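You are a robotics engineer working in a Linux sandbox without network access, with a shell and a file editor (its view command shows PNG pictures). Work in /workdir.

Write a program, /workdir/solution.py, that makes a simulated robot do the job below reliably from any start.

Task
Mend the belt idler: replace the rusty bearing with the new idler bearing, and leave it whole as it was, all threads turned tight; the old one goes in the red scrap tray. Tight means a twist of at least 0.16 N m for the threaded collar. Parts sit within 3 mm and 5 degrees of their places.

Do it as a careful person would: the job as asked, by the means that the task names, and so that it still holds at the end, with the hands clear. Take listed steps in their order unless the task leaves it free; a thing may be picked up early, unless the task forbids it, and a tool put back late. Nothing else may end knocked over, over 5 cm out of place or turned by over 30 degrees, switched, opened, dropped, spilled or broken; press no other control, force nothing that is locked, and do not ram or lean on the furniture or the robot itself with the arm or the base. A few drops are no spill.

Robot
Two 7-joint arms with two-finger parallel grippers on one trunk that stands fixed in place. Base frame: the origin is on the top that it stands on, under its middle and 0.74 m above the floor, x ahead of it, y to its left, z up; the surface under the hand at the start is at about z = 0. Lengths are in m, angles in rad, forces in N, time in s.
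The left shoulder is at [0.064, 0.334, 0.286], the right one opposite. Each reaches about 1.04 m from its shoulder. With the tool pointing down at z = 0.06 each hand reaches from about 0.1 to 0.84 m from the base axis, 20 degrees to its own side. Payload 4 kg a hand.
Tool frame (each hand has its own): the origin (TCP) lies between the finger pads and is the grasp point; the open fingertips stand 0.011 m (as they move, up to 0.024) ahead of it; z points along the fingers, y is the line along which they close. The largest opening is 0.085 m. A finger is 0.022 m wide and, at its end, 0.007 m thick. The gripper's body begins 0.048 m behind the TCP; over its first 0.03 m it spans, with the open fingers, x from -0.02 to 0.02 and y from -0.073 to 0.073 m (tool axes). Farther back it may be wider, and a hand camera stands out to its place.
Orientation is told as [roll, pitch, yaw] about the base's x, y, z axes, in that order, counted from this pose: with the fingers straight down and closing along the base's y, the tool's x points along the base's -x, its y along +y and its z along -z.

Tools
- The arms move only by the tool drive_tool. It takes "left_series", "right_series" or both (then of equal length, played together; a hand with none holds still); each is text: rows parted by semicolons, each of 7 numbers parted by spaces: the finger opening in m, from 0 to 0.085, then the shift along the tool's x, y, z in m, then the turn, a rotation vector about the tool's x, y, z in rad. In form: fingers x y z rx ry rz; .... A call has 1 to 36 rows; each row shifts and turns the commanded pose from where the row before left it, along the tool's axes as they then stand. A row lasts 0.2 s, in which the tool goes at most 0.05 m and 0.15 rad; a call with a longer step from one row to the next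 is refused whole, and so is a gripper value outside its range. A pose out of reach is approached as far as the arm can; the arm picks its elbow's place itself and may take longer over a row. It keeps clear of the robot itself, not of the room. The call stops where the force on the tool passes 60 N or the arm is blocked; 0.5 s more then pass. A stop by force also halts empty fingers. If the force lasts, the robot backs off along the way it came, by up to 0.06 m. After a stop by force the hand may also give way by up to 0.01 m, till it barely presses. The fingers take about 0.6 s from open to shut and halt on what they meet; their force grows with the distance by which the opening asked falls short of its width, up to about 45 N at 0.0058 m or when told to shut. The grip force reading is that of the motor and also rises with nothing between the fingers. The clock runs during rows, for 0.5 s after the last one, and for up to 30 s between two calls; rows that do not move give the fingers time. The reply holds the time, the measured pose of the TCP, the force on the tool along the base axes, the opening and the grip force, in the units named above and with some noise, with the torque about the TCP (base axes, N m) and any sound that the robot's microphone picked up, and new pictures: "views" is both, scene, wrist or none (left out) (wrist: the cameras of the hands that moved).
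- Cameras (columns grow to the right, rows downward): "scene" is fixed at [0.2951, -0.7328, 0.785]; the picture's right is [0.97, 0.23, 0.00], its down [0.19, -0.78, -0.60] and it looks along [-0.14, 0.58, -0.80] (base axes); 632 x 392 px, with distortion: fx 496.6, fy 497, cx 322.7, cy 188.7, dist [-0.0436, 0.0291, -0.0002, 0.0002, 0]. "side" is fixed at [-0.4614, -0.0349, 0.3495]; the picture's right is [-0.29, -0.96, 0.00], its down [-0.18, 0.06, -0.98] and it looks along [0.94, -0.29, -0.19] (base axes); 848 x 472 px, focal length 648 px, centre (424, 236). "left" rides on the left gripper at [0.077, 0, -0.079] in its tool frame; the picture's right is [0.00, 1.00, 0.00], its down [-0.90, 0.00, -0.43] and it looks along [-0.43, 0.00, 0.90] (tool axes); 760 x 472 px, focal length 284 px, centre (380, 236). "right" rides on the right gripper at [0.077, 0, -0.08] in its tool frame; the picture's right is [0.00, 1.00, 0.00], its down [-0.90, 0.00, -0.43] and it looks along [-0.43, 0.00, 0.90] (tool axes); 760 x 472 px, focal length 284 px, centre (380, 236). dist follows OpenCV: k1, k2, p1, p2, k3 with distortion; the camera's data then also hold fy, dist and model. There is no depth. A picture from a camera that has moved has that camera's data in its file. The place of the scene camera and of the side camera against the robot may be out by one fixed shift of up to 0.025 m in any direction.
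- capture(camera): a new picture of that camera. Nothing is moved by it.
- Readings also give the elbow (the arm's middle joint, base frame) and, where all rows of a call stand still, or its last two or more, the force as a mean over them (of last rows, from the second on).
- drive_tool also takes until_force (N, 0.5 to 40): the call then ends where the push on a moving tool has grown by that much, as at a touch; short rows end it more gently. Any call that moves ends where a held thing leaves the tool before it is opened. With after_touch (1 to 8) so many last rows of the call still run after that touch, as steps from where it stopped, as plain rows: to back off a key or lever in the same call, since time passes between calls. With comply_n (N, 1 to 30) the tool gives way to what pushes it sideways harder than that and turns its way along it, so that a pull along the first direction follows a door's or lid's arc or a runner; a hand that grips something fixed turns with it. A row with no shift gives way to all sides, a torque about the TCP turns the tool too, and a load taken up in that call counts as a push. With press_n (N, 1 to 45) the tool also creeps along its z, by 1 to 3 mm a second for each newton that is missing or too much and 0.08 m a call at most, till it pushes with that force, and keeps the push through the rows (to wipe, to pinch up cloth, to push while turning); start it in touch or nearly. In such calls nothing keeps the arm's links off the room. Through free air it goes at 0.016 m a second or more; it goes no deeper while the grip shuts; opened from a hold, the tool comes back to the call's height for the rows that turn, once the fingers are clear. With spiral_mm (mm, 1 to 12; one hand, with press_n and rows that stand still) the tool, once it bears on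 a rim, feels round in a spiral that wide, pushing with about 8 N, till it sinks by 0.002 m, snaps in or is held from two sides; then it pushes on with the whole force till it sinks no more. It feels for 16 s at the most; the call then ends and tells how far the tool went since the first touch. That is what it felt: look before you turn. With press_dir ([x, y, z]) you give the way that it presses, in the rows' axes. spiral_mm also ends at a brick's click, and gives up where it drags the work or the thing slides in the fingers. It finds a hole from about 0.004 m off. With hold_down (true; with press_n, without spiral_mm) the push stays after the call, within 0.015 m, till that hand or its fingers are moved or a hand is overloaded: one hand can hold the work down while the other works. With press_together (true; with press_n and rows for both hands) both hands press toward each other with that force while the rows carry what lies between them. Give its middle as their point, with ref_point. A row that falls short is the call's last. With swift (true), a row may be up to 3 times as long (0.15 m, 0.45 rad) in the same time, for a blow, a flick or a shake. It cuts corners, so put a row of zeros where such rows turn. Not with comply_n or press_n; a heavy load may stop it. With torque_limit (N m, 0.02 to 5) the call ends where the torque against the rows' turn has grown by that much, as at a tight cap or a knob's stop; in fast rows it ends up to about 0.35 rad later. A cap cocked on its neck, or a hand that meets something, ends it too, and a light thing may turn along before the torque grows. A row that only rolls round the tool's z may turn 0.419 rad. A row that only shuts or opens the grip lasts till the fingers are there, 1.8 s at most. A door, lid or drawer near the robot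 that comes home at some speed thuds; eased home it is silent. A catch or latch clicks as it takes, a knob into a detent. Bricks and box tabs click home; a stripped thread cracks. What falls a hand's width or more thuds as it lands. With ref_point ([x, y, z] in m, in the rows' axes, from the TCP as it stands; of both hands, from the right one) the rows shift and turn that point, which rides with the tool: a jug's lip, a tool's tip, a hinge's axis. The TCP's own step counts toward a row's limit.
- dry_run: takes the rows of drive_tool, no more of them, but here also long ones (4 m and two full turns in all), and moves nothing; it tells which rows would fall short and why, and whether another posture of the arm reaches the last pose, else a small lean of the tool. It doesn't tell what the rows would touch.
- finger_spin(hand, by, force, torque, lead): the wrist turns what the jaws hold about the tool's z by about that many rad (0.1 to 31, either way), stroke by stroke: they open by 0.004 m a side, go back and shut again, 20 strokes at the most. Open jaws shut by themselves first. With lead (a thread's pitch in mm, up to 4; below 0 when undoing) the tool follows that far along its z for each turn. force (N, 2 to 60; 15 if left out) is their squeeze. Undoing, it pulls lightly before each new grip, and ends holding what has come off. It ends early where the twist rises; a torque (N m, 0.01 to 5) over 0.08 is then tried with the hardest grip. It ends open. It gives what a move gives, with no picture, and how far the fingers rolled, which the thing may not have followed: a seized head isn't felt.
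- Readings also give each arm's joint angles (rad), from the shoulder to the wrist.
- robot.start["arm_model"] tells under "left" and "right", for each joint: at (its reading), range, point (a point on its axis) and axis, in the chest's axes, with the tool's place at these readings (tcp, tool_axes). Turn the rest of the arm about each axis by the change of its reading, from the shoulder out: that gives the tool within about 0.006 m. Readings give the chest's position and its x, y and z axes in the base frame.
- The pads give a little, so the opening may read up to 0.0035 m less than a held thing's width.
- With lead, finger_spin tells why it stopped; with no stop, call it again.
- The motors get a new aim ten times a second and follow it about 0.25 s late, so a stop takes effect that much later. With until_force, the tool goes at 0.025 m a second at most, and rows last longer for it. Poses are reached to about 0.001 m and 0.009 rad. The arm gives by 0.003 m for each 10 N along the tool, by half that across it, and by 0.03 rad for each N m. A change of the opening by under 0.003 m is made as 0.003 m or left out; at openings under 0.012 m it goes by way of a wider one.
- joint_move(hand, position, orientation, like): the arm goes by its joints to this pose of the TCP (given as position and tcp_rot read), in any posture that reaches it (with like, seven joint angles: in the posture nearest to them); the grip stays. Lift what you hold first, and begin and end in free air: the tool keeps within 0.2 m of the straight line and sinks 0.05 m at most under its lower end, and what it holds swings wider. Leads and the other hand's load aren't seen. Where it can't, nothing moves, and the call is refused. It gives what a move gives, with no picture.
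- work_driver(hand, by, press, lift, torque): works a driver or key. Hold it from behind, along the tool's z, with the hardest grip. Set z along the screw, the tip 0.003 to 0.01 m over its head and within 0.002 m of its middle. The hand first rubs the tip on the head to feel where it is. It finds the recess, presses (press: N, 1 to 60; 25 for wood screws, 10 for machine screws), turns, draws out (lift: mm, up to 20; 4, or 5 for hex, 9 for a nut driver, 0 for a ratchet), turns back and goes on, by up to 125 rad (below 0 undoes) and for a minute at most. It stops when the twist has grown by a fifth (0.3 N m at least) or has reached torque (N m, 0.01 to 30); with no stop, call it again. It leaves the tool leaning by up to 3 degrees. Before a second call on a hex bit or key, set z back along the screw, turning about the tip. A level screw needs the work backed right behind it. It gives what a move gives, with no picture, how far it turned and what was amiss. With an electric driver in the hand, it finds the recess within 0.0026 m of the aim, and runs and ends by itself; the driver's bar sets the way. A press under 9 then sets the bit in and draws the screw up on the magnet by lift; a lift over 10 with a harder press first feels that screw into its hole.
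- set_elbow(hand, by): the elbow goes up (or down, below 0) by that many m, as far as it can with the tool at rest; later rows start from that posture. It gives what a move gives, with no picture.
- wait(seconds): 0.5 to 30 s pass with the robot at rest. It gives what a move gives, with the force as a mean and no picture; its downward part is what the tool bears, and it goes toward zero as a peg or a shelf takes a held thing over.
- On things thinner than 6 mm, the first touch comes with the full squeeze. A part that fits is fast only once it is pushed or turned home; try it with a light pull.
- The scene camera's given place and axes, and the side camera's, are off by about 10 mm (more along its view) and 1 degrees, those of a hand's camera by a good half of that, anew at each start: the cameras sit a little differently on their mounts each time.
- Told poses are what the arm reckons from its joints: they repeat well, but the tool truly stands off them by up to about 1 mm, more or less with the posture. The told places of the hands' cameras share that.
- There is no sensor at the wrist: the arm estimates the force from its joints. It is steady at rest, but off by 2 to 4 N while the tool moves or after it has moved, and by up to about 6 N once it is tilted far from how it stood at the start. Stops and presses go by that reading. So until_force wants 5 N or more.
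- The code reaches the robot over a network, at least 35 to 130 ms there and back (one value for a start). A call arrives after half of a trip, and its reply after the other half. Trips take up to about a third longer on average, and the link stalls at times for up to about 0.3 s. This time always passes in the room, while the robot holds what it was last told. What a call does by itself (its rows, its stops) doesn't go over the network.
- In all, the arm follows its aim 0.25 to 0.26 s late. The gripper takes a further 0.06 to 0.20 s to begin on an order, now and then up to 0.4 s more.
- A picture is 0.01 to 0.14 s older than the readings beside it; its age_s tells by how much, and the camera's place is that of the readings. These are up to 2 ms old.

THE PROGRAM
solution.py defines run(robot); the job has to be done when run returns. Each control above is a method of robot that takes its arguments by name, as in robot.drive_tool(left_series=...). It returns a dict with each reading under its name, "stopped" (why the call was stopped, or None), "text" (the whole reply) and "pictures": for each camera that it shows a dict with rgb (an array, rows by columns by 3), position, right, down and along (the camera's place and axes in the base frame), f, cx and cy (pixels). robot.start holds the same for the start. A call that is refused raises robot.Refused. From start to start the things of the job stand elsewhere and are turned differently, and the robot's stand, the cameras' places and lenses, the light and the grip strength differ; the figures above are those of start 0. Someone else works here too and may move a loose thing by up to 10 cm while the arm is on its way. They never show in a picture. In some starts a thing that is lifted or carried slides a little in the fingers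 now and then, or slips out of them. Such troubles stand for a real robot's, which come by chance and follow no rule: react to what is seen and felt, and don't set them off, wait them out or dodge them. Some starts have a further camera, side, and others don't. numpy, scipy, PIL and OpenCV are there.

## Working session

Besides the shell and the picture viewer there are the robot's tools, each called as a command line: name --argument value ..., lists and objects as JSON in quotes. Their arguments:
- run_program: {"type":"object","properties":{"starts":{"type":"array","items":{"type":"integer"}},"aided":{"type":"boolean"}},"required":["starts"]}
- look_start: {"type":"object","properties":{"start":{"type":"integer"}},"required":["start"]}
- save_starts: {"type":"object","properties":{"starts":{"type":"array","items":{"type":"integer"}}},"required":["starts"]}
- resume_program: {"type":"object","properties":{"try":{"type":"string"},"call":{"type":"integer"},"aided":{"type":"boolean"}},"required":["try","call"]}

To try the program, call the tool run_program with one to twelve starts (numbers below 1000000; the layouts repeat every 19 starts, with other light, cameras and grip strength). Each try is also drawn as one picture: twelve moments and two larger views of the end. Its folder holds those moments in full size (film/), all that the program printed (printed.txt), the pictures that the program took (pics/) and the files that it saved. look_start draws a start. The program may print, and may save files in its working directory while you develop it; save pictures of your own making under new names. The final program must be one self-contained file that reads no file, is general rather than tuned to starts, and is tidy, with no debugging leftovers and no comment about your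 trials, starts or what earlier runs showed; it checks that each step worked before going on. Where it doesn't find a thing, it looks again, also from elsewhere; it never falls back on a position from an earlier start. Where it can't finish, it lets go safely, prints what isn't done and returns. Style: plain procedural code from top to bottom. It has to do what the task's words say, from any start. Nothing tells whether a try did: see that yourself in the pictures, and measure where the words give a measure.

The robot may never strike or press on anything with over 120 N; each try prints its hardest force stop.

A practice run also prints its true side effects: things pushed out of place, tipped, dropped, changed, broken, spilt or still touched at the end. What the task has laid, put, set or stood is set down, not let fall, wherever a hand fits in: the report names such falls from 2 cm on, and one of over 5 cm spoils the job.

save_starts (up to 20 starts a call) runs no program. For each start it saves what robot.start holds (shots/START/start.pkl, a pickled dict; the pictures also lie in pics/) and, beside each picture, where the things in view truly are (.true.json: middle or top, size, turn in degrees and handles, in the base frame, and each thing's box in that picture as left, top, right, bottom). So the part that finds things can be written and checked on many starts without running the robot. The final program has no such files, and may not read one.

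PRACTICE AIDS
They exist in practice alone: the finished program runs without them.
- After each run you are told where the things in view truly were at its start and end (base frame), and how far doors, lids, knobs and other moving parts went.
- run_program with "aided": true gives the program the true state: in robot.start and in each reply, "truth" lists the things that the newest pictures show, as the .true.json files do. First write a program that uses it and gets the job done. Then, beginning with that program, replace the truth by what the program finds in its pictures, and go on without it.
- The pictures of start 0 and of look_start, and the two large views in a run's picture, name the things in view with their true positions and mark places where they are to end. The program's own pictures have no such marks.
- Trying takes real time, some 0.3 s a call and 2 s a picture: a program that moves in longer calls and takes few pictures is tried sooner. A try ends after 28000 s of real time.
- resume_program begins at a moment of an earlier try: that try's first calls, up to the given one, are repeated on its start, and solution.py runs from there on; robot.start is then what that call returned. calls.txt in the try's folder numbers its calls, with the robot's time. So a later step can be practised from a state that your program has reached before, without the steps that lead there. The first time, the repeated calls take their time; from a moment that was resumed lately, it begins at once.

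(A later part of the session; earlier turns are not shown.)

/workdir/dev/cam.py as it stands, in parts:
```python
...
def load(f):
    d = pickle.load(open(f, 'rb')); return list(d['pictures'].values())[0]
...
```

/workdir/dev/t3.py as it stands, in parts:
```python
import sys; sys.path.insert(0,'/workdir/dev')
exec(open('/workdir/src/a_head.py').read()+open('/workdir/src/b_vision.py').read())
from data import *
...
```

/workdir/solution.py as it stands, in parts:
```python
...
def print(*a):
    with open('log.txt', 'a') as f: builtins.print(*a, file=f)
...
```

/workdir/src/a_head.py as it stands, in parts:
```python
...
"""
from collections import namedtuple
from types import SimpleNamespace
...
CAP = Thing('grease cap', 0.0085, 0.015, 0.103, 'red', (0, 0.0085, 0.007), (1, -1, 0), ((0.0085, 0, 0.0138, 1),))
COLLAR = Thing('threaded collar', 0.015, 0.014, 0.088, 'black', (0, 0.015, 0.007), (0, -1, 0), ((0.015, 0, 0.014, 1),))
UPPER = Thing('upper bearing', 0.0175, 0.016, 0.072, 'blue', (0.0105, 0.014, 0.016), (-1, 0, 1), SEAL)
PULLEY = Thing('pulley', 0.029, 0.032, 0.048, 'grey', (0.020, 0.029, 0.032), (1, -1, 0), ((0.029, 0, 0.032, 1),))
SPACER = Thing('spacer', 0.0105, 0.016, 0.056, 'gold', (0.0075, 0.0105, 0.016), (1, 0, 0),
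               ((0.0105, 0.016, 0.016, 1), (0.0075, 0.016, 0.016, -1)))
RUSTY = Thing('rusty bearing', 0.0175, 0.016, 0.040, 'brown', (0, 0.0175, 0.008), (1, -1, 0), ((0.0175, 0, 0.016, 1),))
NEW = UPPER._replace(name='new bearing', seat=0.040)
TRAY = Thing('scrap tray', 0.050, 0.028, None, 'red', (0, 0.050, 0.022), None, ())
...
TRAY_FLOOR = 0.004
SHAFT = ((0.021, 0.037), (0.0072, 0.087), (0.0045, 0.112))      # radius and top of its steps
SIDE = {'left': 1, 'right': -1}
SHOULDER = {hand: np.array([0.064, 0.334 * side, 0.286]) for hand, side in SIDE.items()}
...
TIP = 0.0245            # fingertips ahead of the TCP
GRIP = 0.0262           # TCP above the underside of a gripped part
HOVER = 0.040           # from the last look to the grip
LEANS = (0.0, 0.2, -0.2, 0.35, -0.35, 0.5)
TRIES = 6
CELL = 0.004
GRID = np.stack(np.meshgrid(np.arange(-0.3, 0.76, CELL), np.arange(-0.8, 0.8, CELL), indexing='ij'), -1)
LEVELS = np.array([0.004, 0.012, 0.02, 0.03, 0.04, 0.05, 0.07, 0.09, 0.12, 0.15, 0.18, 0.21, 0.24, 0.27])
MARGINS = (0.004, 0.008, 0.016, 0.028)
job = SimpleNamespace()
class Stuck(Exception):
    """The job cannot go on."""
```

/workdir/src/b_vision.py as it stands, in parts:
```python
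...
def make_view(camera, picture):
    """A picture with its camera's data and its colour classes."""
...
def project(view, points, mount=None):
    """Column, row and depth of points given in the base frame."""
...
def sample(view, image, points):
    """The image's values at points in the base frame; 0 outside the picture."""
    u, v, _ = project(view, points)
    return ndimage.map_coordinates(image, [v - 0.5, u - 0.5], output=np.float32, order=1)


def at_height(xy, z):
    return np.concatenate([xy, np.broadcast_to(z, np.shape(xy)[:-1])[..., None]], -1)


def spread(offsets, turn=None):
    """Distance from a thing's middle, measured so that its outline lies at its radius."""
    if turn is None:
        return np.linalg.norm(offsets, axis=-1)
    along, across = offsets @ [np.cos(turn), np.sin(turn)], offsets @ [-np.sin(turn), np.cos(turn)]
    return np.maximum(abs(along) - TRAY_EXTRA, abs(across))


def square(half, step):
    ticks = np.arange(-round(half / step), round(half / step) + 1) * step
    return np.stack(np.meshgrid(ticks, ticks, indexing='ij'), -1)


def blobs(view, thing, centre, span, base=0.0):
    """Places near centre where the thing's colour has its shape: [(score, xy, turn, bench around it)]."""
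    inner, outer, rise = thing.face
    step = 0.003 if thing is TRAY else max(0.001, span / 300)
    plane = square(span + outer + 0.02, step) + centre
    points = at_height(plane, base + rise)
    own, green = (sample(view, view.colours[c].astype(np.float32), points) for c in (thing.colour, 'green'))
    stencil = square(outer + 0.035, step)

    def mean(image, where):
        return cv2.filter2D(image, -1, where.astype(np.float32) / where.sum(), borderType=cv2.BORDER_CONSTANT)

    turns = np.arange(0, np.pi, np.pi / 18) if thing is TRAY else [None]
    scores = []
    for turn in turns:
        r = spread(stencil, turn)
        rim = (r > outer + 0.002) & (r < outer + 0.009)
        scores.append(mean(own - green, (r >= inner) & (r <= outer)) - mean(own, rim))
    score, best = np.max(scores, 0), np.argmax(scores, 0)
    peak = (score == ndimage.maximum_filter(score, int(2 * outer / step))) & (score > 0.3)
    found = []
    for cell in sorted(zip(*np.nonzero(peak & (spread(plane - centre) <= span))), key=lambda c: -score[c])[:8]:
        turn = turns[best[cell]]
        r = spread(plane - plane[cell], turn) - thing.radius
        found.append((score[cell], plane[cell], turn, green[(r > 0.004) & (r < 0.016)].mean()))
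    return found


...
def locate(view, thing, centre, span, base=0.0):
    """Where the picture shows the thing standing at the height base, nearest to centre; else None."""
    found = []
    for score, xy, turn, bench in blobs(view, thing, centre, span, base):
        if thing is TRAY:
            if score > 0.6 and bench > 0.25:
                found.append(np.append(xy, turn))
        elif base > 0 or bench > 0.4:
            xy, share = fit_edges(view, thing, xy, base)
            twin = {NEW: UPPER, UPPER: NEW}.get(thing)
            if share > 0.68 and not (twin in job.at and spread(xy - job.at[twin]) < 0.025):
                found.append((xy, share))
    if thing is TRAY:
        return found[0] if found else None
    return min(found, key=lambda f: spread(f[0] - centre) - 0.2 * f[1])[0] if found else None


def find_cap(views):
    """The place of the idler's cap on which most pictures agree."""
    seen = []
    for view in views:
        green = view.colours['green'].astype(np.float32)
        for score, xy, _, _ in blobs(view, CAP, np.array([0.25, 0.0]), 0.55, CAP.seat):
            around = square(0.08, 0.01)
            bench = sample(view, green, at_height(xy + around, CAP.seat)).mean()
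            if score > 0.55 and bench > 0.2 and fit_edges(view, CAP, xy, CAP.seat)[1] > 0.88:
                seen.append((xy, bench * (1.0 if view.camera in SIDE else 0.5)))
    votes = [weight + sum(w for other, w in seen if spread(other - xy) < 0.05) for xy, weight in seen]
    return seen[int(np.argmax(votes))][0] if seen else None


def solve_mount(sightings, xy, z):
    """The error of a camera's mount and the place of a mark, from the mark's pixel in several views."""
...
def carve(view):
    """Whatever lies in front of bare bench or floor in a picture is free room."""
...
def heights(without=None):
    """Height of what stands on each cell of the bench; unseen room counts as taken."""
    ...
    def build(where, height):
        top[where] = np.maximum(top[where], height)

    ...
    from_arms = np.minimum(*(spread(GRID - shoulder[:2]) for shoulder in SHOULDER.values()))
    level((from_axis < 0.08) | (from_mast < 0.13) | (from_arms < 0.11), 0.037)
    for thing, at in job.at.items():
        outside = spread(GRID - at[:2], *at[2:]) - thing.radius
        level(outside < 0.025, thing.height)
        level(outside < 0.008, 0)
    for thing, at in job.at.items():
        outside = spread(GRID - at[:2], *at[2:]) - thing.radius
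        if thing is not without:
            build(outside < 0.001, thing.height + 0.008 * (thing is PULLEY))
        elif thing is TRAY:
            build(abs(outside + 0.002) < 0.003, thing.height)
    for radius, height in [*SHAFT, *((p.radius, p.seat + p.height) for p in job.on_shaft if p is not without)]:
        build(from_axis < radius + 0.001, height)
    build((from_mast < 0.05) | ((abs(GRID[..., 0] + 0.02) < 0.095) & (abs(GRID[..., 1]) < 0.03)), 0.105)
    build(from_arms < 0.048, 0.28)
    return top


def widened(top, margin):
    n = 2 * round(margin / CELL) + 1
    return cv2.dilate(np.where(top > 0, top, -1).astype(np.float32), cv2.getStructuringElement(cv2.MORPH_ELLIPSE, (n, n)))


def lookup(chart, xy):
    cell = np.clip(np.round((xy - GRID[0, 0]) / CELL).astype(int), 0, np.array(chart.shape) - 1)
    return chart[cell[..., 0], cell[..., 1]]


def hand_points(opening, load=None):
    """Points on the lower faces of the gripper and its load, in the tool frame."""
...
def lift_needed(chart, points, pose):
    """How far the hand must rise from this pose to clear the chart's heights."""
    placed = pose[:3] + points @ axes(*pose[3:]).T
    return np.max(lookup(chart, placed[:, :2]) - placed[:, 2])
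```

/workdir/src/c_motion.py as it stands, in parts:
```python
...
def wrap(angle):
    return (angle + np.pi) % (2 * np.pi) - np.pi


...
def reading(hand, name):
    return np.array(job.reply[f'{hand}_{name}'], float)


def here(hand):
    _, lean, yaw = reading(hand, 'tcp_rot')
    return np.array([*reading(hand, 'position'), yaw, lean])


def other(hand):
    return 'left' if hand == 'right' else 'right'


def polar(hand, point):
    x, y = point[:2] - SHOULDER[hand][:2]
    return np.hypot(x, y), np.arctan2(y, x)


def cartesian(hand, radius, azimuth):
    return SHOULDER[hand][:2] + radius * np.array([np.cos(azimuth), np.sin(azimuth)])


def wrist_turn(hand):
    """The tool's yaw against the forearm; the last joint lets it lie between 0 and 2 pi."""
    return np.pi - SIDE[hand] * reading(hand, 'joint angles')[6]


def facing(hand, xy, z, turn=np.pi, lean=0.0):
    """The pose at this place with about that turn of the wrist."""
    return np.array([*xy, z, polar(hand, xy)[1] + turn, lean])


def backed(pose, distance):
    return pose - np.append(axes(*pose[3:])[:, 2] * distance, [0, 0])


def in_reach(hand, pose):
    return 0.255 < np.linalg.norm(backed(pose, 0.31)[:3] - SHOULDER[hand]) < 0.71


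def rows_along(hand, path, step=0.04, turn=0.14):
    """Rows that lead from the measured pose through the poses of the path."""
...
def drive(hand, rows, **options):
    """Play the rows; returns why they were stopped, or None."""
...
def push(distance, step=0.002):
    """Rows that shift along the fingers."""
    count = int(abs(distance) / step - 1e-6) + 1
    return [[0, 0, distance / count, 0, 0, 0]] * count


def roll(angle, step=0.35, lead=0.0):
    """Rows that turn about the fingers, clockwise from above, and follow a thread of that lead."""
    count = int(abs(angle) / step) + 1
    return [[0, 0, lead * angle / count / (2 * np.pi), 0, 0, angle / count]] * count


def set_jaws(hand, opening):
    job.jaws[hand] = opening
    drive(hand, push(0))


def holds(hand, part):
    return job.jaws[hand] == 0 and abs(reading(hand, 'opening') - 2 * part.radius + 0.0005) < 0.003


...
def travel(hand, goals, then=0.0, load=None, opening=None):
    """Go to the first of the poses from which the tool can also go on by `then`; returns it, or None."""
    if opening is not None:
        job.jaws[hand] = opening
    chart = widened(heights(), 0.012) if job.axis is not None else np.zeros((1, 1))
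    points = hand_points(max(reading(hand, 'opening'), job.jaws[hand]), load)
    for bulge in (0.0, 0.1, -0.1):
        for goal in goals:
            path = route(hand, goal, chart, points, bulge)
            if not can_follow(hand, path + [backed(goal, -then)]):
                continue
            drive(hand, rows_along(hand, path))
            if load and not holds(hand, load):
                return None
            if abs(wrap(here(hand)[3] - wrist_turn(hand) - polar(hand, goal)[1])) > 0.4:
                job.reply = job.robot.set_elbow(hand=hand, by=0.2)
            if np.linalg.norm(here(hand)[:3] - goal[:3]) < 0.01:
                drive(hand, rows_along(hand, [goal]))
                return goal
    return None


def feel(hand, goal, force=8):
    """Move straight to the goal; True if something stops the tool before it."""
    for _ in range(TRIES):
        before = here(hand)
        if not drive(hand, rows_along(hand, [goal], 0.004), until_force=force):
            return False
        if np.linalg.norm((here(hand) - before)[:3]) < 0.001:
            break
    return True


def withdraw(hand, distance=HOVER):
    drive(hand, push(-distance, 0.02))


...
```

```bash
cd /workdir && python3 - <<'EOF'
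import re
a=open('src/a_head.py').read()
a=a.replace("from collections import namedtuple","from collections import deque, namedtuple")
a=a.replace("LEANS = (","CARRY = 0.155           # TCP height at which a held part clears the shaft\nLEAD = 0.0015           # of the collar's thread\nSTROKE = 3.2\nTIGHT = 0.16\nLEANS = (")
open('src/a_head.py','w').write(a)

b=open('src/b_vision.py').read()
b=b.replace('''    own, green = (sample(view, view.colours[c].astype(np.float32), points) for c in (thing.colour, 'green'))''',
'''    own, green = (sample(view, view.colours[c], points) for c in (thing.colour, 'green'))
    ground = green + (thing is not TRAY) * in_tray(plane)''')
b=b.replace("found.append((score[cell], plane[cell], turn, green[(r > 0.004) & (r < 0.016)].mean()))","found.append((score[cell], plane[cell], turn, ground[(r > 0.004) & (r < 0.016)].mean()))")
b=b.replace("    return ndimage.map_coordinates(image, [v - 0.5, u - 0.5], output=np.float32, order=1)","    return ndimage.map_coordinates(image.astype(np.float32), [v - 0.5, u - 0.5], order=1)")
b=b.replace('''        green = view.colours['green'].astype(np.float32)
        for score''','''        for score''').replace("bench = sample(view, green, at_height(xy + around, CAP.seat)).mean()","bench = sample(view, view.colours['green'], at_height(xy + around, CAP.seat)).mean()")
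b=b.replace('''def square(half, step):''','''def in_tray(xy):
    at = job.at.get(TRAY)
    return at is not None and spread(xy - at[:2], at[2]) < TRAY.radius


def square(half, step):''')
b=b.replace('''def find_cap(views):''','''def is_bare(view, thing, at):
    """Whether the picture shows the bench where the thing should be."""
    points = at_height(at[:2] + square(0.7 * thing.radius, thing.radius / 6), 0.7 * thing.height)
    return sample(view, view.colours['green'], points).mean() > (0.15 if thing is TRAY else 0.5)


def find_cap(views):''')
b=b.replace('''        if thing is not without:
            build(outside < 0.001, thing.height + 0.008 * (thing is PULLEY))
        elif thing is TRAY:
            build(abs(outside + 0.002) < 0.003, thing.height)
    for radius, height in [*SHAFT, *((p.radius, p.seat + p.height) for p in job.on_shaft if p is not without)]:
        build(from_axis < radius + 0.001, height)
''','''        if thing is TRAY:
            build(abs(outside + 0.002) < 0.003, thing.height)
        elif thing is not without:
            build(outside < 0.001, thing.height + 0.008 * (thing is PULLEY))
    if without is not SHAFT:
        for radius, height in [*SHAFT, *((part.radius, part.seat + part.height) for part in job.on_shaft)]:
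            build(from_axis < radius + 0.001, height)
''')
open('src/b_vision.py','w').write(b)

c=open('src/c_motion.py').read()
c=c.replace("widened(heights(), 0.012) if job.axis is not None else np.zeros((1, 1))","widened(heights(), 0.012)")
c=c.replace("path + [backed(goal, -then)]","path + [raised(goal, -then)]")
c=c.replace('''def in_reach(''','''def raised(pose, distance):
    return pose + [0, 0, distance, 0, 0]


def in_reach(''')
c=c[:c.index('def withdraw(')]+'''def rise_to(hand, z, step=0.02):
    """Go straight up, also under load."""
    pose = here(hand)
    drive(hand, rows_along(hand, [raised(pose, max(z - pose[2], 0))], step))


def make_way(hand):
    """Swing this arm outward over open ground until it is clear of the other one's work."""
    work = [job.axis, *(at[:2] for at in job.at.values() if polar(other(hand), at)[0] < 0.8)]
    swept = np.concatenate([np.linspace(SHOULDER[other(hand)][:2], xy, 20) for xy in work])
    ground = cv2.convexHull(GRID[job.free[0]].astype(np.float32))
    places = []
    for azimuth in SIDE[hand] * np.arange(-0.75, 1.8, 0.3):
        xy = cartesian(hand, 0.26, azimuth)
        if places and (spread(swept - places[0]).min() > 0.3 or cv2.pointPolygonTest(ground, xy, True) < 0.12):
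            break
        places.insert(0, xy)
    if travel(hand, [facing(hand, xy, 0.36) for xy in places], opening=0.085) is None:
        raise Stuck(f'the {hand} arm cannot get out of the way')


def use(hand):
    if job.active != hand:
        make_way(other(hand))
        job.active = hand


'''
open('src/c_motion.py','w').write(c)
EOF
cat > src/d_find.py <<'EOF'
# ---------------------------------------------------------------- finding things

def look(camera):
    """Take a picture, add it to the map and follow the things that have been moved."""
    view = make_view(camera, job.robot.capture(camera=camera)['pictures'][camera])
    job.views.append(view)
    carve(view)
    for thing, at in job.at.items():
        if camera in job.mount and is_bare(view, thing, at):
            seen = locate(view, thing, at[:2], 0.15)
            job.at[thing] = at if seen is None else seen
    return view


def look_down(hand, xy, z, turn):
    """A picture from above this place, or as near to it as the arm and the room allow; else None."""
    radius, azimuth = polar(hand, xy)
    pose = facing(hand, cartesian(hand, np.clip(radius, 0.27, 0.65), azimuth), z, turn)
    pose = raised(pose, max(0, lift_needed(widened(heights(), 0.012), hand_points(0.085), pose) + 0.005))
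    return None if travel(hand, [pose], opening=0.085) is None else look(hand)


def survey():
    """Look over the bench with both hands until the idler is found."""
    hands = sorted(SIDE, key=lambda hand: SIDE[hand] * here(hand)[1])
    for attempt, turn in enumerate((None, np.pi, 1.2, 5.0)):
        for hand in hands:
            look_down(hand, np.array([0.25, 0.16 * SIDE[hand]]), 0.36, turn or np.clip(wrist_turn(hand), 1.2, 5.0))
        cap = find_cap(job.views) if attempt else None
        if cap is not None:
            return cap
    raise Stuck('the idler is not to be found')


def calibrate(hand, thing, xy, base):
    """Look at a round thing from all sides to learn how the hand's camera sits; returns the thing's place."""
    top = base + thing.height
    for _ in range(2):
        sightings = []
        for rise, turn in ((0.18, np.pi), (0.12, 4.7), (0.047, 5.5), (0.047, 3.93), (0.047, 2.36), (0.047, 0.79),
                           (0.12, 1.57)):
            view = look_down(hand, xy, top + rise, turn)
            seen = None if view is None else locate(view, thing, xy, 0.05 if sightings else 0.12, base)
            if seen is not None:
                sightings.append((view, project(view, np.append(seen, top))[:2]))
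                job.mount[hand], xy, miss = solve_mount(sightings, xy, top)
        if len(sightings) >= 4 and miss < 2:
            for view in job.views:
                if view.camera == hand:
                    carve(view)
            return xy
        job.mount.pop(hand, None)
    raise Stuck(f'the {hand} hand cannot get a good look at the {thing.name}')


def spot(thing, views, around):
    """Note the thing's place if one of the pictures shows it."""
    for view in views:
        seen = None if view is None else locate(view, thing, around, 0.45)
        if seen is not None:
            job.at[thing] = seen
            return True
    return False


def search(thing, around):
    """Look for a thing from place after place, beginning where it is most likely to be."""
    job.at.pop(thing, None)
    angles = np.arange(6) * np.pi / 3
    ring = np.stack([np.cos(angles), np.sin(angles)], 1)
    tour = [(around, np.pi), (around, 5.2), (around, 1.1), *((around + 0.16 * way, np.pi) for way in ring)]
    for hand in (job.active, other(job.active)):
        use(hand)
        for xy, turn in tour:
            if spot(thing, [look_down(hand, xy, 0.18, turn)], around):
                return
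        if spot(thing, [look('scene')], around):
            return
    raise Stuck(f'the {thing.name} is not to be found')


# ---------------------------------------------------------------- parts on the bench

def wide(part):
    return 2 * part.radius + 0.016


def stances(hand, part, xy, base, lean, without):
    """Poses that grip the part at this place, the roomiest first."""
    top = heights(without)
    charts = [widened(top, margin) for margin in MARGINS]
    points = hand_points(wide(part))
    rated = []
    for turn in np.pi + np.arange(-12, 13) * 0.225:
        pose = backed(facing(hand, xy, base + 0.01 * (1 + abs(lean)), turn, lean), GRIP - 0.01)
        room = sum(lift_needed(chart, points, pose) <= 0 for chart in charts)
        if room and in_reach(hand, pose) and in_reach(hand, raised(pose, HOVER)):
            rated.append((room - 0.6 * abs(turn - np.pi), pose))
    return [pose for _, pose in sorted(rated, key=lambda entry: -entry[0])]


def bench_stances(hand, part, xy, lean):
    return stances(hand, part, xy, TRAY_FLOOR * in_tray(xy), lean, part)


def ways(part, places):
    """The hands and leans with which the part can be gripped at all these places, the plainest first."""
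    return [(hand, lean) for hand in (job.main, other(job.main)) for lean in LEANS
            if all(bench_stances(hand, part, xy, lean) for xy in places)]


def hover(hand, part, xy, lean, load=None):
    """Go above the place; returns the pose for the grip, or None."""
    goals = [raised(pose, HOVER) for pose in bench_stances(hand, part, xy, lean)[:12]]
    pose = travel(hand, goals, HOVER, load, None if load else wide(part))
    return None if pose is None else raised(pose, -HOVER)


def approach(hand, part, lean):
    """Go above a loose part and look at it until it stays put; returns the pose for the grip, or None."""
    use(hand)
    if hand not in job.mount:
        job.at[part] = calibrate(hand, part, job.at[part], 0.0)
    for _ in range(TRIES):
        aim = job.at[part]
        pose = hover(hand, part, aim, lean)
        if pose is None:
            return None
        view = look(hand)
        seen = locate(view, part, job.at[part], 0.03)
        if seen is not None:
            job.at[part] = seen
            if spread(seen - aim) < 0.003:
                return pose + [*(seen - aim), 0, 0, 0]
        else:
            search(part, aim)
            use(hand)
    return None


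def take(part, destinations=()):
    """Pick up a loose part in a way that also serves these places; returns the hand and its lean, or None."""
    for _ in range(TRIES):
        for hand, lean in ways(part, [job.at[part], *destinations]):
            pose = approach(hand, part, lean)
            if pose is not None:
                break
        else:
            return None
        drive(hand, rows_along(hand, [raised(pose, HOVER / 2)]))
        feel(hand, pose)
        if here(hand)[2] < pose[2] + 0.003:
            set_jaws(hand, 0)
            if not holds(hand, part):
                set_jaws(hand, wide(part))
        rise_to(hand, pose[2] + HOVER)
        if holds(hand, part):
            del job.at[part]
            return hand, lean
    raise Stuck(f'the {part.name} cannot be picked up')


def put(hand, part, xy, lean):
    """Set the held part down at this place; False if it is still held, or was lost on the way."""
    floor = in_tray(xy)
    pose = hover(hand, part, xy, lean, part)
    if pose is None:
        return False
    look(hand)
    if in_tray(xy) != floor or lift_needed(widened(heights(), MARGINS[0]), hand_points(wide(part), part), pose) > 0:
        return False
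    feel(hand, raised(pose, -0.004))
    down = holds(hand, part) and here(hand)[2] < pose[2] + 0.012
    if down:
        set_jaws(hand, wide(part))
        job.at[part] = xy
    rise_to(hand, pose[2] + HOVER)
    return down


def free_places(part, shared):
    """Clear places on the bench near the idler, the handiest first; shared ones lie in reach of both hands."""
    top = heights()
    room = ndimage.distance_transform_edt(job.bench[0] & (top == 0)) * CELL - part.radius
    places = GRID[(room > 0.02) & (spread(GRID - job.axis) < 0.35)]
    lines = np.linspace(job.axis, places, 12)
    cost = (spread(places - job.axis) + 4 * np.maximum(0.05 - lookup(room, places), 0)
            + 0.3 * np.mean((lookup(top, lines) > 0) & (spread(lines - job.axis) > 0.035), 0))
    for hand in SIDE if shared else [job.main]:
        cost += 0.5 * (abs(spread(places - SHOULDER[hand][:2]) - 0.48) > 0.19)
    chosen = []
    while len(places) and len(chosen) < 2 * TRIES:
        chosen.append(places[np.argmin(cost)])
        apart = spread(places - chosen[-1]) > 0.04
        places, cost = places[apart], cost[apart]
    return chosen


def park(hand, part, lean=0.0):
    """Set the held part down on a free place; False if it was lost on the way."""
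    for xy in free_places(part, part is RUSTY or hand != job.main):
        if put(hand, part, xy, lean):
            return True
        if not holds(hand, part):
            return False
    raise Stuck(f'there is no room to set down the {part.name}')


def fetch(part):
    """Take a loose part upright in the main hand; one that lies awkwardly is moved to a better place first."""
    for _ in range(TRIES):
        way = take(part)
        if way is None:
            break
        if way == (job.main, 0):
            return
        if not park(way[0], part, way[1]):
            search(part, here(way[0])[:2])
    raise Stuck(f'the {part.name} is out of reach')


def scrap():
    """Bring the rusty bearing from the bench into the tray."""
    for _ in range(TRIES):
        way = take(RUSTY, [job.at[TRAY][:2]]) or take(RUSTY)
        if way is None:
            break
        hand, lean = way
        laid = put(hand, RUSTY, job.at[TRAY][:2], lean) or (holds(hand, RUSTY) and park(hand, RUSTY, lean))
        if not laid:
            search(RUSTY, here(hand)[:2])
        if in_tray(job.at[RUSTY]):
            return
    raise Stuck('the rusty bearing cannot be brought to the tray')


EOF
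cat > src/e_shaft.py <<'EOF'
# ---------------------------------------------------------------- parts on the shaft

def over_shaft(part, opening=None, load=None):
    """Bring the main hand above the shaft; False if its load was lost on the way."""
    use(job.main)
    goals = stances(job.main, part, job.axis, part.seat, 0.0, SHAFT)
    depth = CARRY - part.seat - GRIP
    job.stance = travel(job.main, [raised(pose, depth) for pose in goals], depth, load, opening)
    if job.stance is None and (load is None or holds(job.main, load)):
        raise Stuck('the shaft is out of reach')
    return job.stance is not None


def on_axis(z):
    return raised(job.stance, z - CARRY)


def probe(part):
    """Feel for the part on the shaft with the fingertips; returns the height of its underside, or None."""
    over_shaft(part, {CAP: 0.0, PULLEY: 0.042}.get(part, 0.018))
    if feel(job.main, on_axis(part.seat + part.height + TIP - 0.004)):
        return here(job.main)[2] - TIP - part.height
    rise_to(job.main, CARRY)
    return None


def grip(part, base):
    """From the probing touch, go round the part and shut the fingers on it."""
    drive(job.main, push(-0.003))
    set_jaws(job.main, wide(part))
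    feel(job.main, on_axis(base + GRIP))
    set_jaws(job.main, 0)


def release(part):
    set_jaws(job.main, wide(part))
    rise_to(job.main, CARRY)


def regrip_collar(z, turn):
    """Open, roll the wrist to that turn and grip the collar again."""
    hand = job.main
    set_jaws(hand, wide(COLLAR))
    job.stance = facing(hand, job.axis, CARRY, turn)
    drive(hand, roll((here(hand)[3] - job.stance[3] + turn) % (2 * np.pi) - turn, 0.4))
    drive(hand, rows_along(hand, [on_axis(z)]))
    set_jaws(hand, 0)


def unscrew():
    """Undo the gripped collar stroke by stroke until it follows a light pull."""
    hand = job.main
    for _ in range(16):
        regrip_collar(here(hand)[2], np.pi - STROKE / 2)
        before = here(hand)[2]
        drive(hand, roll(-STROKE, 0.4, LEAD) + push(-0.006, 0.003))
        if here(hand)[2] > before + 0.0045:
            return
    raise Stuck('the collar does not come undone')


def twist():
    """The torque about the shaft, as the mean of several readings."""
    readings = []
    for _ in range(6):
        drive(job.main, push(0))
        readings.append(reading(job.main, 'wrist_torque')[2])
    return np.mean(readings)


def tighten():
    """Run the gripped collar down its thread and turn it home; returns the twist that it then bore."""
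    hand = job.main
    lowest = job.seat[COLLAR] + GRIP + 0.001
    for _ in range(14):
        regrip_collar(max(here(hand)[2], lowest), np.pi + STROKE / 2)
        if not holds(hand, COLLAR):
            return 0.0
        if drive(hand, push(0.001) + roll(STROKE, 0.4, LEAD), torque_limit=0.35):
            break
    regrip_collar(max(here(hand)[2], lowest), np.pi)
    slack = twist()
    drive(hand, roll(0.6, 0.04))
    return twist() - slack


def remove(part):
    """Take the topmost part off the shaft and set it down on the bench."""
    hand = job.main
    for _ in range(TRIES):
        base = probe(part)
        if base is None and part not in job.seat:
            raise Stuck(f'the {part.name} is not on the shaft')
        if base is None:
            job.on_shaft.discard(part)
            return search(part, job.lost)
        job.seat.setdefault(part, base)
        grip(part, base)
        if part is COLLAR:
            unscrew()
        rise_to(hand, CARRY, 0.004)
        if holds(hand, part):
            job.on_shaft.discard(part)
            if park(hand, part):
                return
        job.lost = here(hand)[:2]
        job.on_shaft.add(part)
        release(part)
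    raise Stuck(f'the {part.name} does not come off')


def insert(part):
    """Lower the held part onto the shaft as far as it goes easily."""
    hand = job.main
    feel(hand, on_axis(part.seat + GRIP - 0.003))
    entered = {NEW: 0.086, COLLAR: 0.106, CAP: 0.109}.get(part, 0.07)
    if here(hand)[2] - GRIP > entered and holds(hand, part):
        drive(hand, push(0) * 3, press_n=12, spiral_mm=4)
        feel(hand, on_axis(part.seat + GRIP - 0.003))
    if part is NEW:
        drive(hand, push(0.016))


def mount(part):
    """Put a part on the shaft and make sure that it sits as low as it did before."""
    hand = job.main
    for _ in range(TRIES):
        if part not in job.on_shaft:
            fetch(part)
            if over_shaft(part, load=part):
                insert(part)
            job.lost = here(hand)[:2]
            job.on_shaft.add(part)
            release(part)
        base = probe(part)
        if base is None:
            job.on_shaft.discard(part)
            search(part, job.lost)
            continue
        tight = True
        if part is COLLAR:
            grip(part, base)
            tight = tighten() > TIGHT
            release(part)
            base = probe(part)
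        elif base > job.seat[part] + 0.0005:
            drive(hand, push(0) * 12, press_n=42)
            drive(hand, push(-0.004))
            base = probe(part)
        rise_to(hand, CARRY)
        if base is not None and abs(base - job.seat[part]) > 0.0012:
            remove(part)
        elif base is not None and tight:
            return
    raise Stuck(f'the {part.name} does not go home')


# ---------------------------------------------------------------- the job

def begin(robot):
    job.robot, job.reply = robot, robot.start
    job.jaws = {hand: min(float(reading(hand, 'opening')), 0.085) for hand in SIDE}
    job.mount, job.at, job.seat = {}, {}, {}
    job.axis, job.active = np.zeros(2), None
    job.on_shaft = {CAP, COLLAR, UPPER, PULLEY, SPACER, RUSTY}
    job.free = np.zeros((len(LEVELS), *GRID.shape[:2]), bool)
    job.bench = job.free[:1].copy()
    job.views = deque((make_view(camera, picture) for camera, picture in robot.start['pictures'].items()
                       if camera != 'side'), 16)
    for view in job.views:
        carve(view)


def let_go():
    """Set down whatever is held, open the fingers and lift the hands clear."""
    for hand in SIDE:
        if job.jaws[hand] == 0 and reading(hand, 'opening') > 0.005:
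            feel(hand, raised(here(hand), GRIP - 0.003 - here(hand)[2]))
            set_jaws(hand, min(reading(hand, 'opening') + 0.016, 0.085))
        rise_to(hand, 0.25)


def run(robot):
    begin(robot)
    undone = ['strip the shaft', 'scrap the rusty bearing', 'build up the idler']
    try:
        job.axis = survey()
        job.main = min(SIDE, key=lambda hand: abs(polar(hand, job.axis)[0] - 0.47))
        use(job.main)
        job.axis = calibrate(job.main, CAP, job.axis, CAP.seat)
        for thing in (TRAY, NEW):
            if not spot(thing, reversed(job.views), job.axis):
                search(thing, job.axis)
        make_way(other(job.active))

        for part in (CAP, COLLAR, PULLEY, SPACER, RUSTY):
            remove(part)
            job.on_shaft -= {UPPER} if part is PULLEY else set()
        undone.pop(0)
        scrap()
        undone.pop(0)

        job.seat[NEW] = job.seat[RUSTY]
        for part in (NEW, SPACER, PULLEY, COLLAR, CAP):
            mount(part)
    except (Stuck, robot.Refused) as trouble:
        print(f'Stopped, as {trouble}. Not done: {", ".join(undone)}.')
    let_go()
EOF
cat > dev/wrap.py <<'EOF'


# ================= dev wrapper
import time as _time, pickle as _pickle, traceback as _tb
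_T0 = _time.time()
_depth = [0]
_truth = {}
_saved = []
def _log(*a):
    with open('log.txt', 'a') as f: print('  ' * _depth[0] + ' '.join(str(v) for v in a), file=f)
def _fmt(v):
    if isinstance(v, Thing): return v.name.split()[0 if 'bearing' in v.name else -1]
    if isinstance(v, SimpleNamespace): return 'view'
    if isinstance(v, np.ndarray): return '[' + ' '.join('%.4f' % x for x in v.ravel()[:6]) + ']'
    if isinstance(v, (list, tuple)): return '(' + ','.join(_fmt(x) for x in v[:3]) + (',..%d' % len(v) if len(v) > 3 else '') + ')'
    if isinstance(v, float): return '%.4f' % v
    return str(v)[:40]
def _note(r):
    if 'truth' in r:
        _truth['all'] = r['truth']
def _tr():
    return ' '.join('%s(%s|%s)' % (t['name'].split()[0 if 'bearing' in t['name'] else -1][:3], ' '.join('%.0f' % (1000 * c) for c in t['centre']), t.get('tilt')) for t in _truth.get('all', []) if 'centre' in t and t['name'] != 'leaflet')
class _Robot:
    def __init__(s, r): s.r = r; s.start = r.start; s.Refused = r.Refused; s.n = 0
    def __getattr__(s, name):
        f = getattr(s.r, name)
        def g(**kw):
            r = f(**kw); s.n += 1
            _note(r)
            if name == 'dry_run':
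                if 'fall short' in r['text']: _log('#%d dry:' % s.n, r['text'][:130].replace('\n', ' '))
            elif name == 'capture':
                p = dict(r['pictures'][kw['camera']]); p['rgb'] = cv2.imencode('.jpg', p['rgb'], [cv2.IMWRITE_JPEG_QUALITY, 98, cv2.IMWRITE_JPEG_SAMPLING_FACTOR, cv2.IMWRITE_JPEG_SAMPLING_FACTOR_444])[1]
                _saved.append(dict(p, hand=kw['camera'], truth=r.get('truth'), mount=dict(job.mount), at={k.name: v for k, v in job.at.items()}, axis=job.axis, n=s.n, held=None if kw['camera'] not in SIDE else job.reply[kw['camera'] + '_opening'] * (job.jaws[kw['camera']] == 0)))
                _log('#%d pic %d' % (s.n, len(_saved) - 1), _tr())
            else:
                h = kw.get('hand') or ('left' if 'left_series' in kw else 'right')
                ex = [l for l in r['text'].split('\n') if l.startswith(('heard', 'felt', 'spiral'))]
                opt = {k: v for k, v in kw.items() if 'series' not in k}
                _log('#%d %s t%.0f' % (s.n, h[0], r['clock']), ' '.join('%.1f' % (1000 * v) for v in r[h + '_position']), 'y%.2f l%.2f' % (r[h + '_tcp_rot'][2], r[h + '_tcp_rot'][1]), 'w%.1f' % (np.pi - SIDE[h] * r[h + '_joint angles'][6]), 'F', ' '.join('%.0f' % v for v in r[h + '_wrist_force']), 'T%.2f' % r[h + '_wrist_torque'][2], 'o%.1f/%.0f' % (1000 * r[h + '_opening'], r[h + '_gripper_force']), opt or '', (r['stopped'] or '').split('): ')[-1][:(300 if 'spiral_mm' in kw else 50)], ex or '', (r['text'][-300:].replace('\n', ' ') if 'spiral_mm' in kw else ''))
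            return r
        return g
def _trace(name):
    f = globals()[name]
    def g(*a, **k):
        _log('>', name, *[_fmt(v) for v in a], *['%s=%s' % (n, _fmt(v)) for n, v in k.items()]); _depth[0] += 1
        try: r = f(*a, **k)
        finally: _depth[0] -= 1
        _log('<', name, _fmt(r), _tr() if name in ('take', 'put', 'probe', 'insert', 'tighten', 'over_shaft', 'mount') else '')
        return r
    globals()[name] = g
for _n in 'survey calibrate search approach take put park fetch scrap over_shaft probe unscrew tighten remove insert mount make_way spot let_go upright'.split():
    if _n in globals(): _trace(_n)
_run = run
def run(robot):
    try:
        _run(_Robot(robot))
    except Exception:
        _log(_tb.format_exc()); print(_tb.format_exc()[-600:])
    _log('real', _time.time() - _T0, 'clock', job.reply['clock'])
    _pickle.dump(_saved, open('views.pkl', 'wb'))
EOF
cat > dev/mk.sh <<'EOF'
#!/bin/bash
# mk.sh [final]
cd /workdir
cat src/a_head.py src/b_vision.py src/c_motion.py src/d_find.py src/e_shaft.py > solution.py
[ "$1" = final ] || cat dev/wrap.py >> solution.py
python3 -m py_compile solution.py && (python3 -m pyflakes solution.py 2>/dev/null; wc -l solution.py)
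EOF
chmod +x dev/mk.sh; dev/mk.sh
```

```text
998 solution.py
```

run_program --starts '[10]' --aided true

```text
start 10: the program ran to its end; ended at 96 s after 78 calls; force stops 0; side effects: none; picture: runs/017_start10/film.png
truly, at the start (base frame, m): idler bearing middle [0.328, 0.054, 0.008], turned 138.0 degrees; idler pulley middle [0.18, 0.06, 0.064], turned -90.0 degrees; idler bearing middle [0.18, 0.06, 0.08], turned -90.0 degrees; threaded collar middle [0.18, 0.06, 0.095], turned -90.0 degrees; grease cap middle [0.18, 0.06, 0.111], turned -90.0 degrees; red scrap tray top [0.316, -0.126, 0.004], turned -86.0 degrees; leaflet middle [0.501, -0.013, 0.133], turned -88.0 degrees; scrap tray middle [0.316, -0.126, 0.014], turned -86.0 degrees
truly, at the end (base frame, m): idler bearing middle [0.328, 0.054, 0.008], turned 138.0 degrees; idler pulley middle [0.18, 0.06, 0.064], turned -90.0 degrees; idler bearing middle [0.18, 0.06, 0.08], turned -90.0 degrees; threaded collar middle [0.18, 0.06, 0.095], turned -90.0 degrees; grease cap middle [0.144, -0.02, 0.008], turned -140.0 degrees; red scrap tray top [0.316, -0.126, 0.004], turned -86.0 degrees; scrap tray middle [0.316, -0.126, 0.014], turned -86.0 degrees; leaflet middle [0.501, -0.013, 0.133], turned -88.0 degrees
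Stopped, as the threaded collar is not on the shaft. Not done: strip the shaft, scrap the rusty bearing, build up the idler.
```

```bash
cd /workdir && cut -c1-170 runs/017_start10/log.txt
```

```text
> survey
  #2 r t3 260.8 -149.1 359.8 y-0.53 l0.00 w5.1 F -0 2 -1 T-0.05 o85.3/0    
  #3 r t4 261.5 -149.9 359.9 y-0.53 l0.00 w5.1 F -1 1 -0 T-0.14 o85.3/0    
  #4 pic 0 idl(328 54 8|0) pul(180 60 64|0) idl(180 60 80|0) col(180 60 95|0) cap(180 60 111|0) tra(316 -126 14|0)
  #6 l t7 261.4 149.8 360.4 y0.45 l-0.00 w1.4 F -0 1 0 T-0.12 o85.3/0    
  #7 l t8 261.3 149.6 359.3 y0.45 l-0.00 w1.4 F -1 0 0 T-0.12 o85.3/0    
  #8 pic 1 idl(328 54 8|0) pul(180 60 64|0) idl(180 60 80|0) col(180 60 95|0) cap(180 60 111|0) tra(316 -126 14|0)
  #10 r t12 261.8 -149.7 359.3 y-2.39 l0.00 w3.3 F 0 0 -1 T-0.03 o85.3/0    
  #11 r t13 261.6 -149.5 359.3 y-2.39 l-0.00 w3.3 F 0 -0 0 T-0.03 o85.3/0    
  #12 pic 2 idl(328 54 8|0) pul(180 60 64|0) idl(180 60 80|0) col(180 60 95|0) cap(180 60 111|0) tra(316 -126 14|0)
  #14 l t17 261.3 149.3 359.6 y2.39 l0.01 w3.2 F -1 1 0 T0.02 o85.3/0    
  #15 l t18 261.2 149.2 359.5 y2.39 l-0.00 w3.2 F -0 1 0 T-0.10 o85.3/0    
  #16 pic 3 idl(328 54 8|0) pul(180 60 64|0) idl(180 60 80|0) col(180 60 95|0) cap(180 60 111|0) tra(316 -126 14|0)
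< survey [0.1803 0.0568] 
> make_way left
  #18 l t22 320.5 373.5 360.0 y-2.99 l-0.00 w3.4 F -1 -0 0 T-0.21 o85.3/0    
  #19 l t23 321.2 372.9 360.0 y-2.99 l-0.00 w3.4 F -2 0 0 T-0.16 o85.3/0    
< make_way None 
> calibrate right cap [0.1803 0.0568] 0.1030
  #21 r t26 179.1 56.7 298.4 y-1.86 l0.00 w2.8 F -0 -0 -0 T-0.36 o85.3/0    
  #22 r t27 180.9 56.5 298.4 y-1.86 l0.00 w2.8 F 1 0 -0 T-0.29 o85.3/0    
  #23 pic 4 idl(328 54 8|0) pul(180 60 64|0) idl(180 60 80|0) col(180 60 95|0) cap(180 60 111|0) tra(316 -126 14|0)
  #25 r t30 184.0 64.0 239.4 y-0.31 l0.00 w4.0 F 1 1 0 T-0.02 o85.3/0    
  #26 r t34 184.0 64.2 239.7 y-0.31 l0.00 w4.7 F -2 0 -0 T-0.17 o85.3/0 {'hand': 'right', 'by': 0.2}   
  #27 r t34 183.2 63.3 239.7 y-0.31 l0.00 w4.7 F -1 0 -1 T-0.20 o85.3/0    
  #28 pic 5 idl(328 54 8|0) pul(180 60 64|0) idl(180 60 80|0) col(180 60 95|0) cap(180 60 111|0) tra(316 -126 14|0)
  #30 r t37 180.3 60.4 165.2 y0.51 l0.00 w5.4 F -2 1 0 T-0.11 o85.3/0    
  #31 r t38 180.3 60.4 165.4 y0.50 l0.00 w5.4 F -0 1 1 T-0.22 o85.3/0    
  #32 pic 6 idl(328 54 8|0) pul(180 60 64|0) idl(180 60 80|0) col(180 60 95|0) cap(180 60 111|0) tra(316 -126 14|0)
  #34 r t42 180.4 60.3 164.9 y-1.07 l0.00 w4.0 F -2 1 1 T-0.18 o85.3/0    
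  #35 r t42 180.4 60.3 164.8 y-1.07 l0.00 w4.0 F -2 1 1 T-0.16 o85.3/0    
  #36 pic 7 idl(328 54 8|0) pul(180 60 64|0) idl(180 60 80|0) col(180 60 95|0) cap(180 60 111|0) tra(316 -126 14|0)
  #38 r t46 180.5 60.1 165.6 y-2.65 l0.01 w2.6 F -0 -0 -0 T-0.27 o85.3/0    
  #39 r t47 180.3 60.1 164.4 y-2.64 l0.01 w2.6 F 0 -0 -1 T-0.18 o85.3/0    
  #40 pic 8 idl(328 54 8|0) pul(180 60 64|0) idl(180 60 80|0) col(180 60 95|0) cap(180 60 111|0) tra(316 -126 14|0)
  #42 r t51 181.2 61.1 165.2 y2.08 l-0.01 w1.3 F 1 1 -0 T-0.35 o85.3/0    
  #43 r t52 181.4 61.4 165.6 y2.08 l-0.01 w1.1 F -1 1 -1 T-0.06 o85.3/0 {'hand': 'right', 'by': 0.2}   
  #44 r t53 180.7 60.8 165.5 y2.07 l0.00 w1.1 F -1 1 -1 T-0.15 o85.3/0    
  #45 pic 9 idl(328 54 8|0) pul(180 60 64|0) idl(180 60 80|0) col(180 60 95|0) cap(180 60 111|0) tra(316 -126 14|0)
  #47 r t56 180.6 60.0 237.8 y2.86 l0.00 w1.7 F -1 1 -0 T-0.13 o85.3/0    
  #48 r t57 180.0 61.5 237.7 y2.85 l0.00 w1.7 F -0 0 -1 T-0.25 o85.3/0    
  #49 pic 10 idl(328 54 8|0) pul(180 60 64|0) idl(180 60 80|0) col(180 60 95|0) cap(180 60 111|0) tra(316 -126 14|0)
< calibrate [0.1808 0.0606] 
> spot tray <collections._deque_reverse_iterator obj [0.1808 0.0606]
< spot True 
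> spot new <collections._deque_reverse_iterator obj [0.1808 0.0606]
< spot True 
> make_way left
  #51 l t61 321.2 372.9 360.0 y-2.99 l-0.00 w3.4 F -1 0 0 T-0.08 o85.3/0    
  #52 l t62 321.2 372.9 360.0 y-2.99 l-0.00 w3.4 F -1 0 0 T-0.08 o85.3/0    
< make_way None 
> remove cap
  > probe cap
    > over_shaft cap 0.0000
      #54 r t65 181.9 60.8 155.1 y-1.86 l-0.00 w3.1 F -1 0 1 T-0.20 o0.0/34    
      #55 r t66 180.2 60.3 155.0 y-1.86 l0.00 w3.1 F -1 1 -1 T0.01 o0.0/34    
    < over_shaft True idl(328 54 8|0) pul(180 60 64|0) idl(180 60 80|0) col(180 60 95|0) cap(180 60 111|0) tra(316 -126 14|0)
    #56 r t68 181.2 60.6 142.4 y-1.85 l0.00 w3.2 F -0 1 2 T-0.13 o0.0/34 {'until_force': 8} the force on the tool changed by as much as was as  
    #57 r t69 181.0 60.6 142.4 y-1.86 l0.00 w3.1 F -0 1 1 T-0.12 o0.0/34 {'until_force': 8} the force on the tool changed by as much as was as  
  < probe 0.1029 idl(328 54 8|0) pul(180 60 64|0) idl(180 60 80|0) col(180 60 95|0) cap(180 60 111|0) tra(316 -126 14|0)
  #58 r t70 181.1 60.4 145.2 y-1.86 l0.00 w3.1 F -1 2 -1 T-0.35 o0.0/34    
  #59 r t71 181.1 60.4 145.2 y-1.85 l0.00 w3.1 F -2 1 -1 T-0.28 o32.8/0    
  #60 r t73 180.7 60.5 129.2 y-1.86 l0.00 w3.1 F -0 -0 0 T-0.13 o32.8/0 {'until_force': 8}   
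  #61 r t74 180.4 60.4 129.1 y-1.86 l0.00 w3.1 F -1 0 1 T-0.03 o16.9/44    
  #62 r t76 181.0 60.8 155.2 y-1.86 l0.01 w3.1 F 0 1 0 T-0.14 o16.9/44   ['heard: pop'] 
  > park right cap
    > put right cap [0.1440 -0.0200] 0.0000
      #64 r t78 143.2 -20.6 66.9 y-2.72 l-0.00 w2.4 F -1 1 -1 T-0.05 o16.9/44    
      #65 r t79 144.1 -19.4 65.7 y-2.72 l-0.00 w2.4 F -2 1 0 T-0.18 o16.9/44    
      #66 pic 11 idl(328 54 8|0) pul(180 60 64|0) idl(180 60 80|0) col(180 60 95|0) cap(143 -20 47|0) tra(316 -126 14|0)
      #67 r t82 145.0 -19.4 25.7 y-2.72 l-0.00 w2.5 F 0 1 0 T-0.30 o16.9/44 {'until_force': 8} the force on the tool changed by as much as was as  
      #68 r t83 144.8 -19.8 25.8 y-2.72 l0.01 w2.4 F -1 1 0 T-0.23 o16.9/44 {'until_force': 8} the force on the tool changed by as much as was as  
      #69 r t84 144.8 -19.8 25.7 y-2.72 l0.01 w2.4 F -1 1 0 T-0.22 o32.8/0    
      #70 r t86 144.9 -19.1 67.1 y-2.72 l0.00 w2.4 F -0 -0 -1 T-0.13 o32.8/0    
    < put True idl(328 54 8|0) pul(180 60 64|0) idl(180 60 80|0) col(180 60 95|0) cap(144 -20 8|0) tra(316 -126 14|0)
  < park True 
< remove None 
> remove collar
  > probe collar
    > over_shaft collar 0.0180
      #72 r t88 180.6 59.7 155.0 y-1.86 l0.00 w3.1 F 0 0 -0 T-0.24 o17.7/0    
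      #73 r t89 180.9 60.8 155.2 y-1.86 l0.00 w3.1 F 0 0 -0 T-0.07 o17.7/0    
    < over_shaft True idl(328 54 8|0) pul(180 60 64|0) idl(180 60 80|0) col(180 60 95|0) cap(144 -20 8|0) tra(316 -126 14|0)
    #74 r t92 180.6 61.4 127.1 y-1.86 l-0.00 w3.1 F -2 1 1 T-0.14 o17.7/0 {'until_force': 8} the force on the tool changed by as much as was as  
    #75 r t92 180.7 60.9 127.0 y-1.86 l0.01 w3.1 F -1 2 7 T-0.16 o17.9/1 {'until_force': 8}   
    #76 r t93 181.1 59.6 150.6 y-1.86 l0.00 w3.1 F -0 0 -1 T-0.26 o17.7/0    
  < probe None idl(328 54 8|0) pul(180 60 64|0) idl(180 60 80|0) col(180 60 95|0) cap(144 -20 8|0) tra(316 -126 14|0)
> let_go
  #77 l t94 321.3 372.8 360.0 y-2.99 l-0.00 w3.4 F -1 0 0 T-0.08 o85.3/0    
  #78 r t96 180.5 59.4 250.6 y-1.86 l0.00 w3.1 F 0 -1 0 T-0.17 o17.7/0    
< let_go None 
real 91.62997031211853 clock 95.8
```

```bash
cd /workdir && python3 - <<'EOF'
c=open('src/c_motion.py').read()
old=c[c.index('def feel('):c.index('def rise_to(')]
new='''def feel(hand, goal):
    """Move straight to the goal or until the tool touches something; a stop that gives way is passed."""
    for _ in range(TRIES):
        before = here(hand)
        if not drive(hand, rows_along(hand, [goal], 0.004), until_force=8) or here(hand)[2] > before[2] - 0.001:
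            return


'''
open('src/c_motion.py','w').write(c.replace(old,new))
e=open('src/e_shaft.py').read()
old=e[e.index("    if feel(job.main, on_axis(part.seat + part.height"):e.index('def grip(')]
new='''    feel(job.main, on_axis(part.seat + part.height + TIP - 0.008))
    base = here(job.main)[2] - TIP - part.height
    if base > part.seat - 0.005:
        return base
    rise_to(job.main, CARRY)
    return None


'''
e=e.replace(old,new).replace("on_axis(part.seat + GRIP - 0.003)","on_axis(part.seat + GRIP - 0.008)")
open('src/e_shaft.py','w').write(e)
d=open('src/d_find.py').read()
d=d.replace("feel(hand, raised(pose, -0.004))","feel(hand, raised(pose, -0.008))")
open('src/d_find.py','w').write(d)
EOF
dev/mk.sh
```

```text
997 solution.py
```

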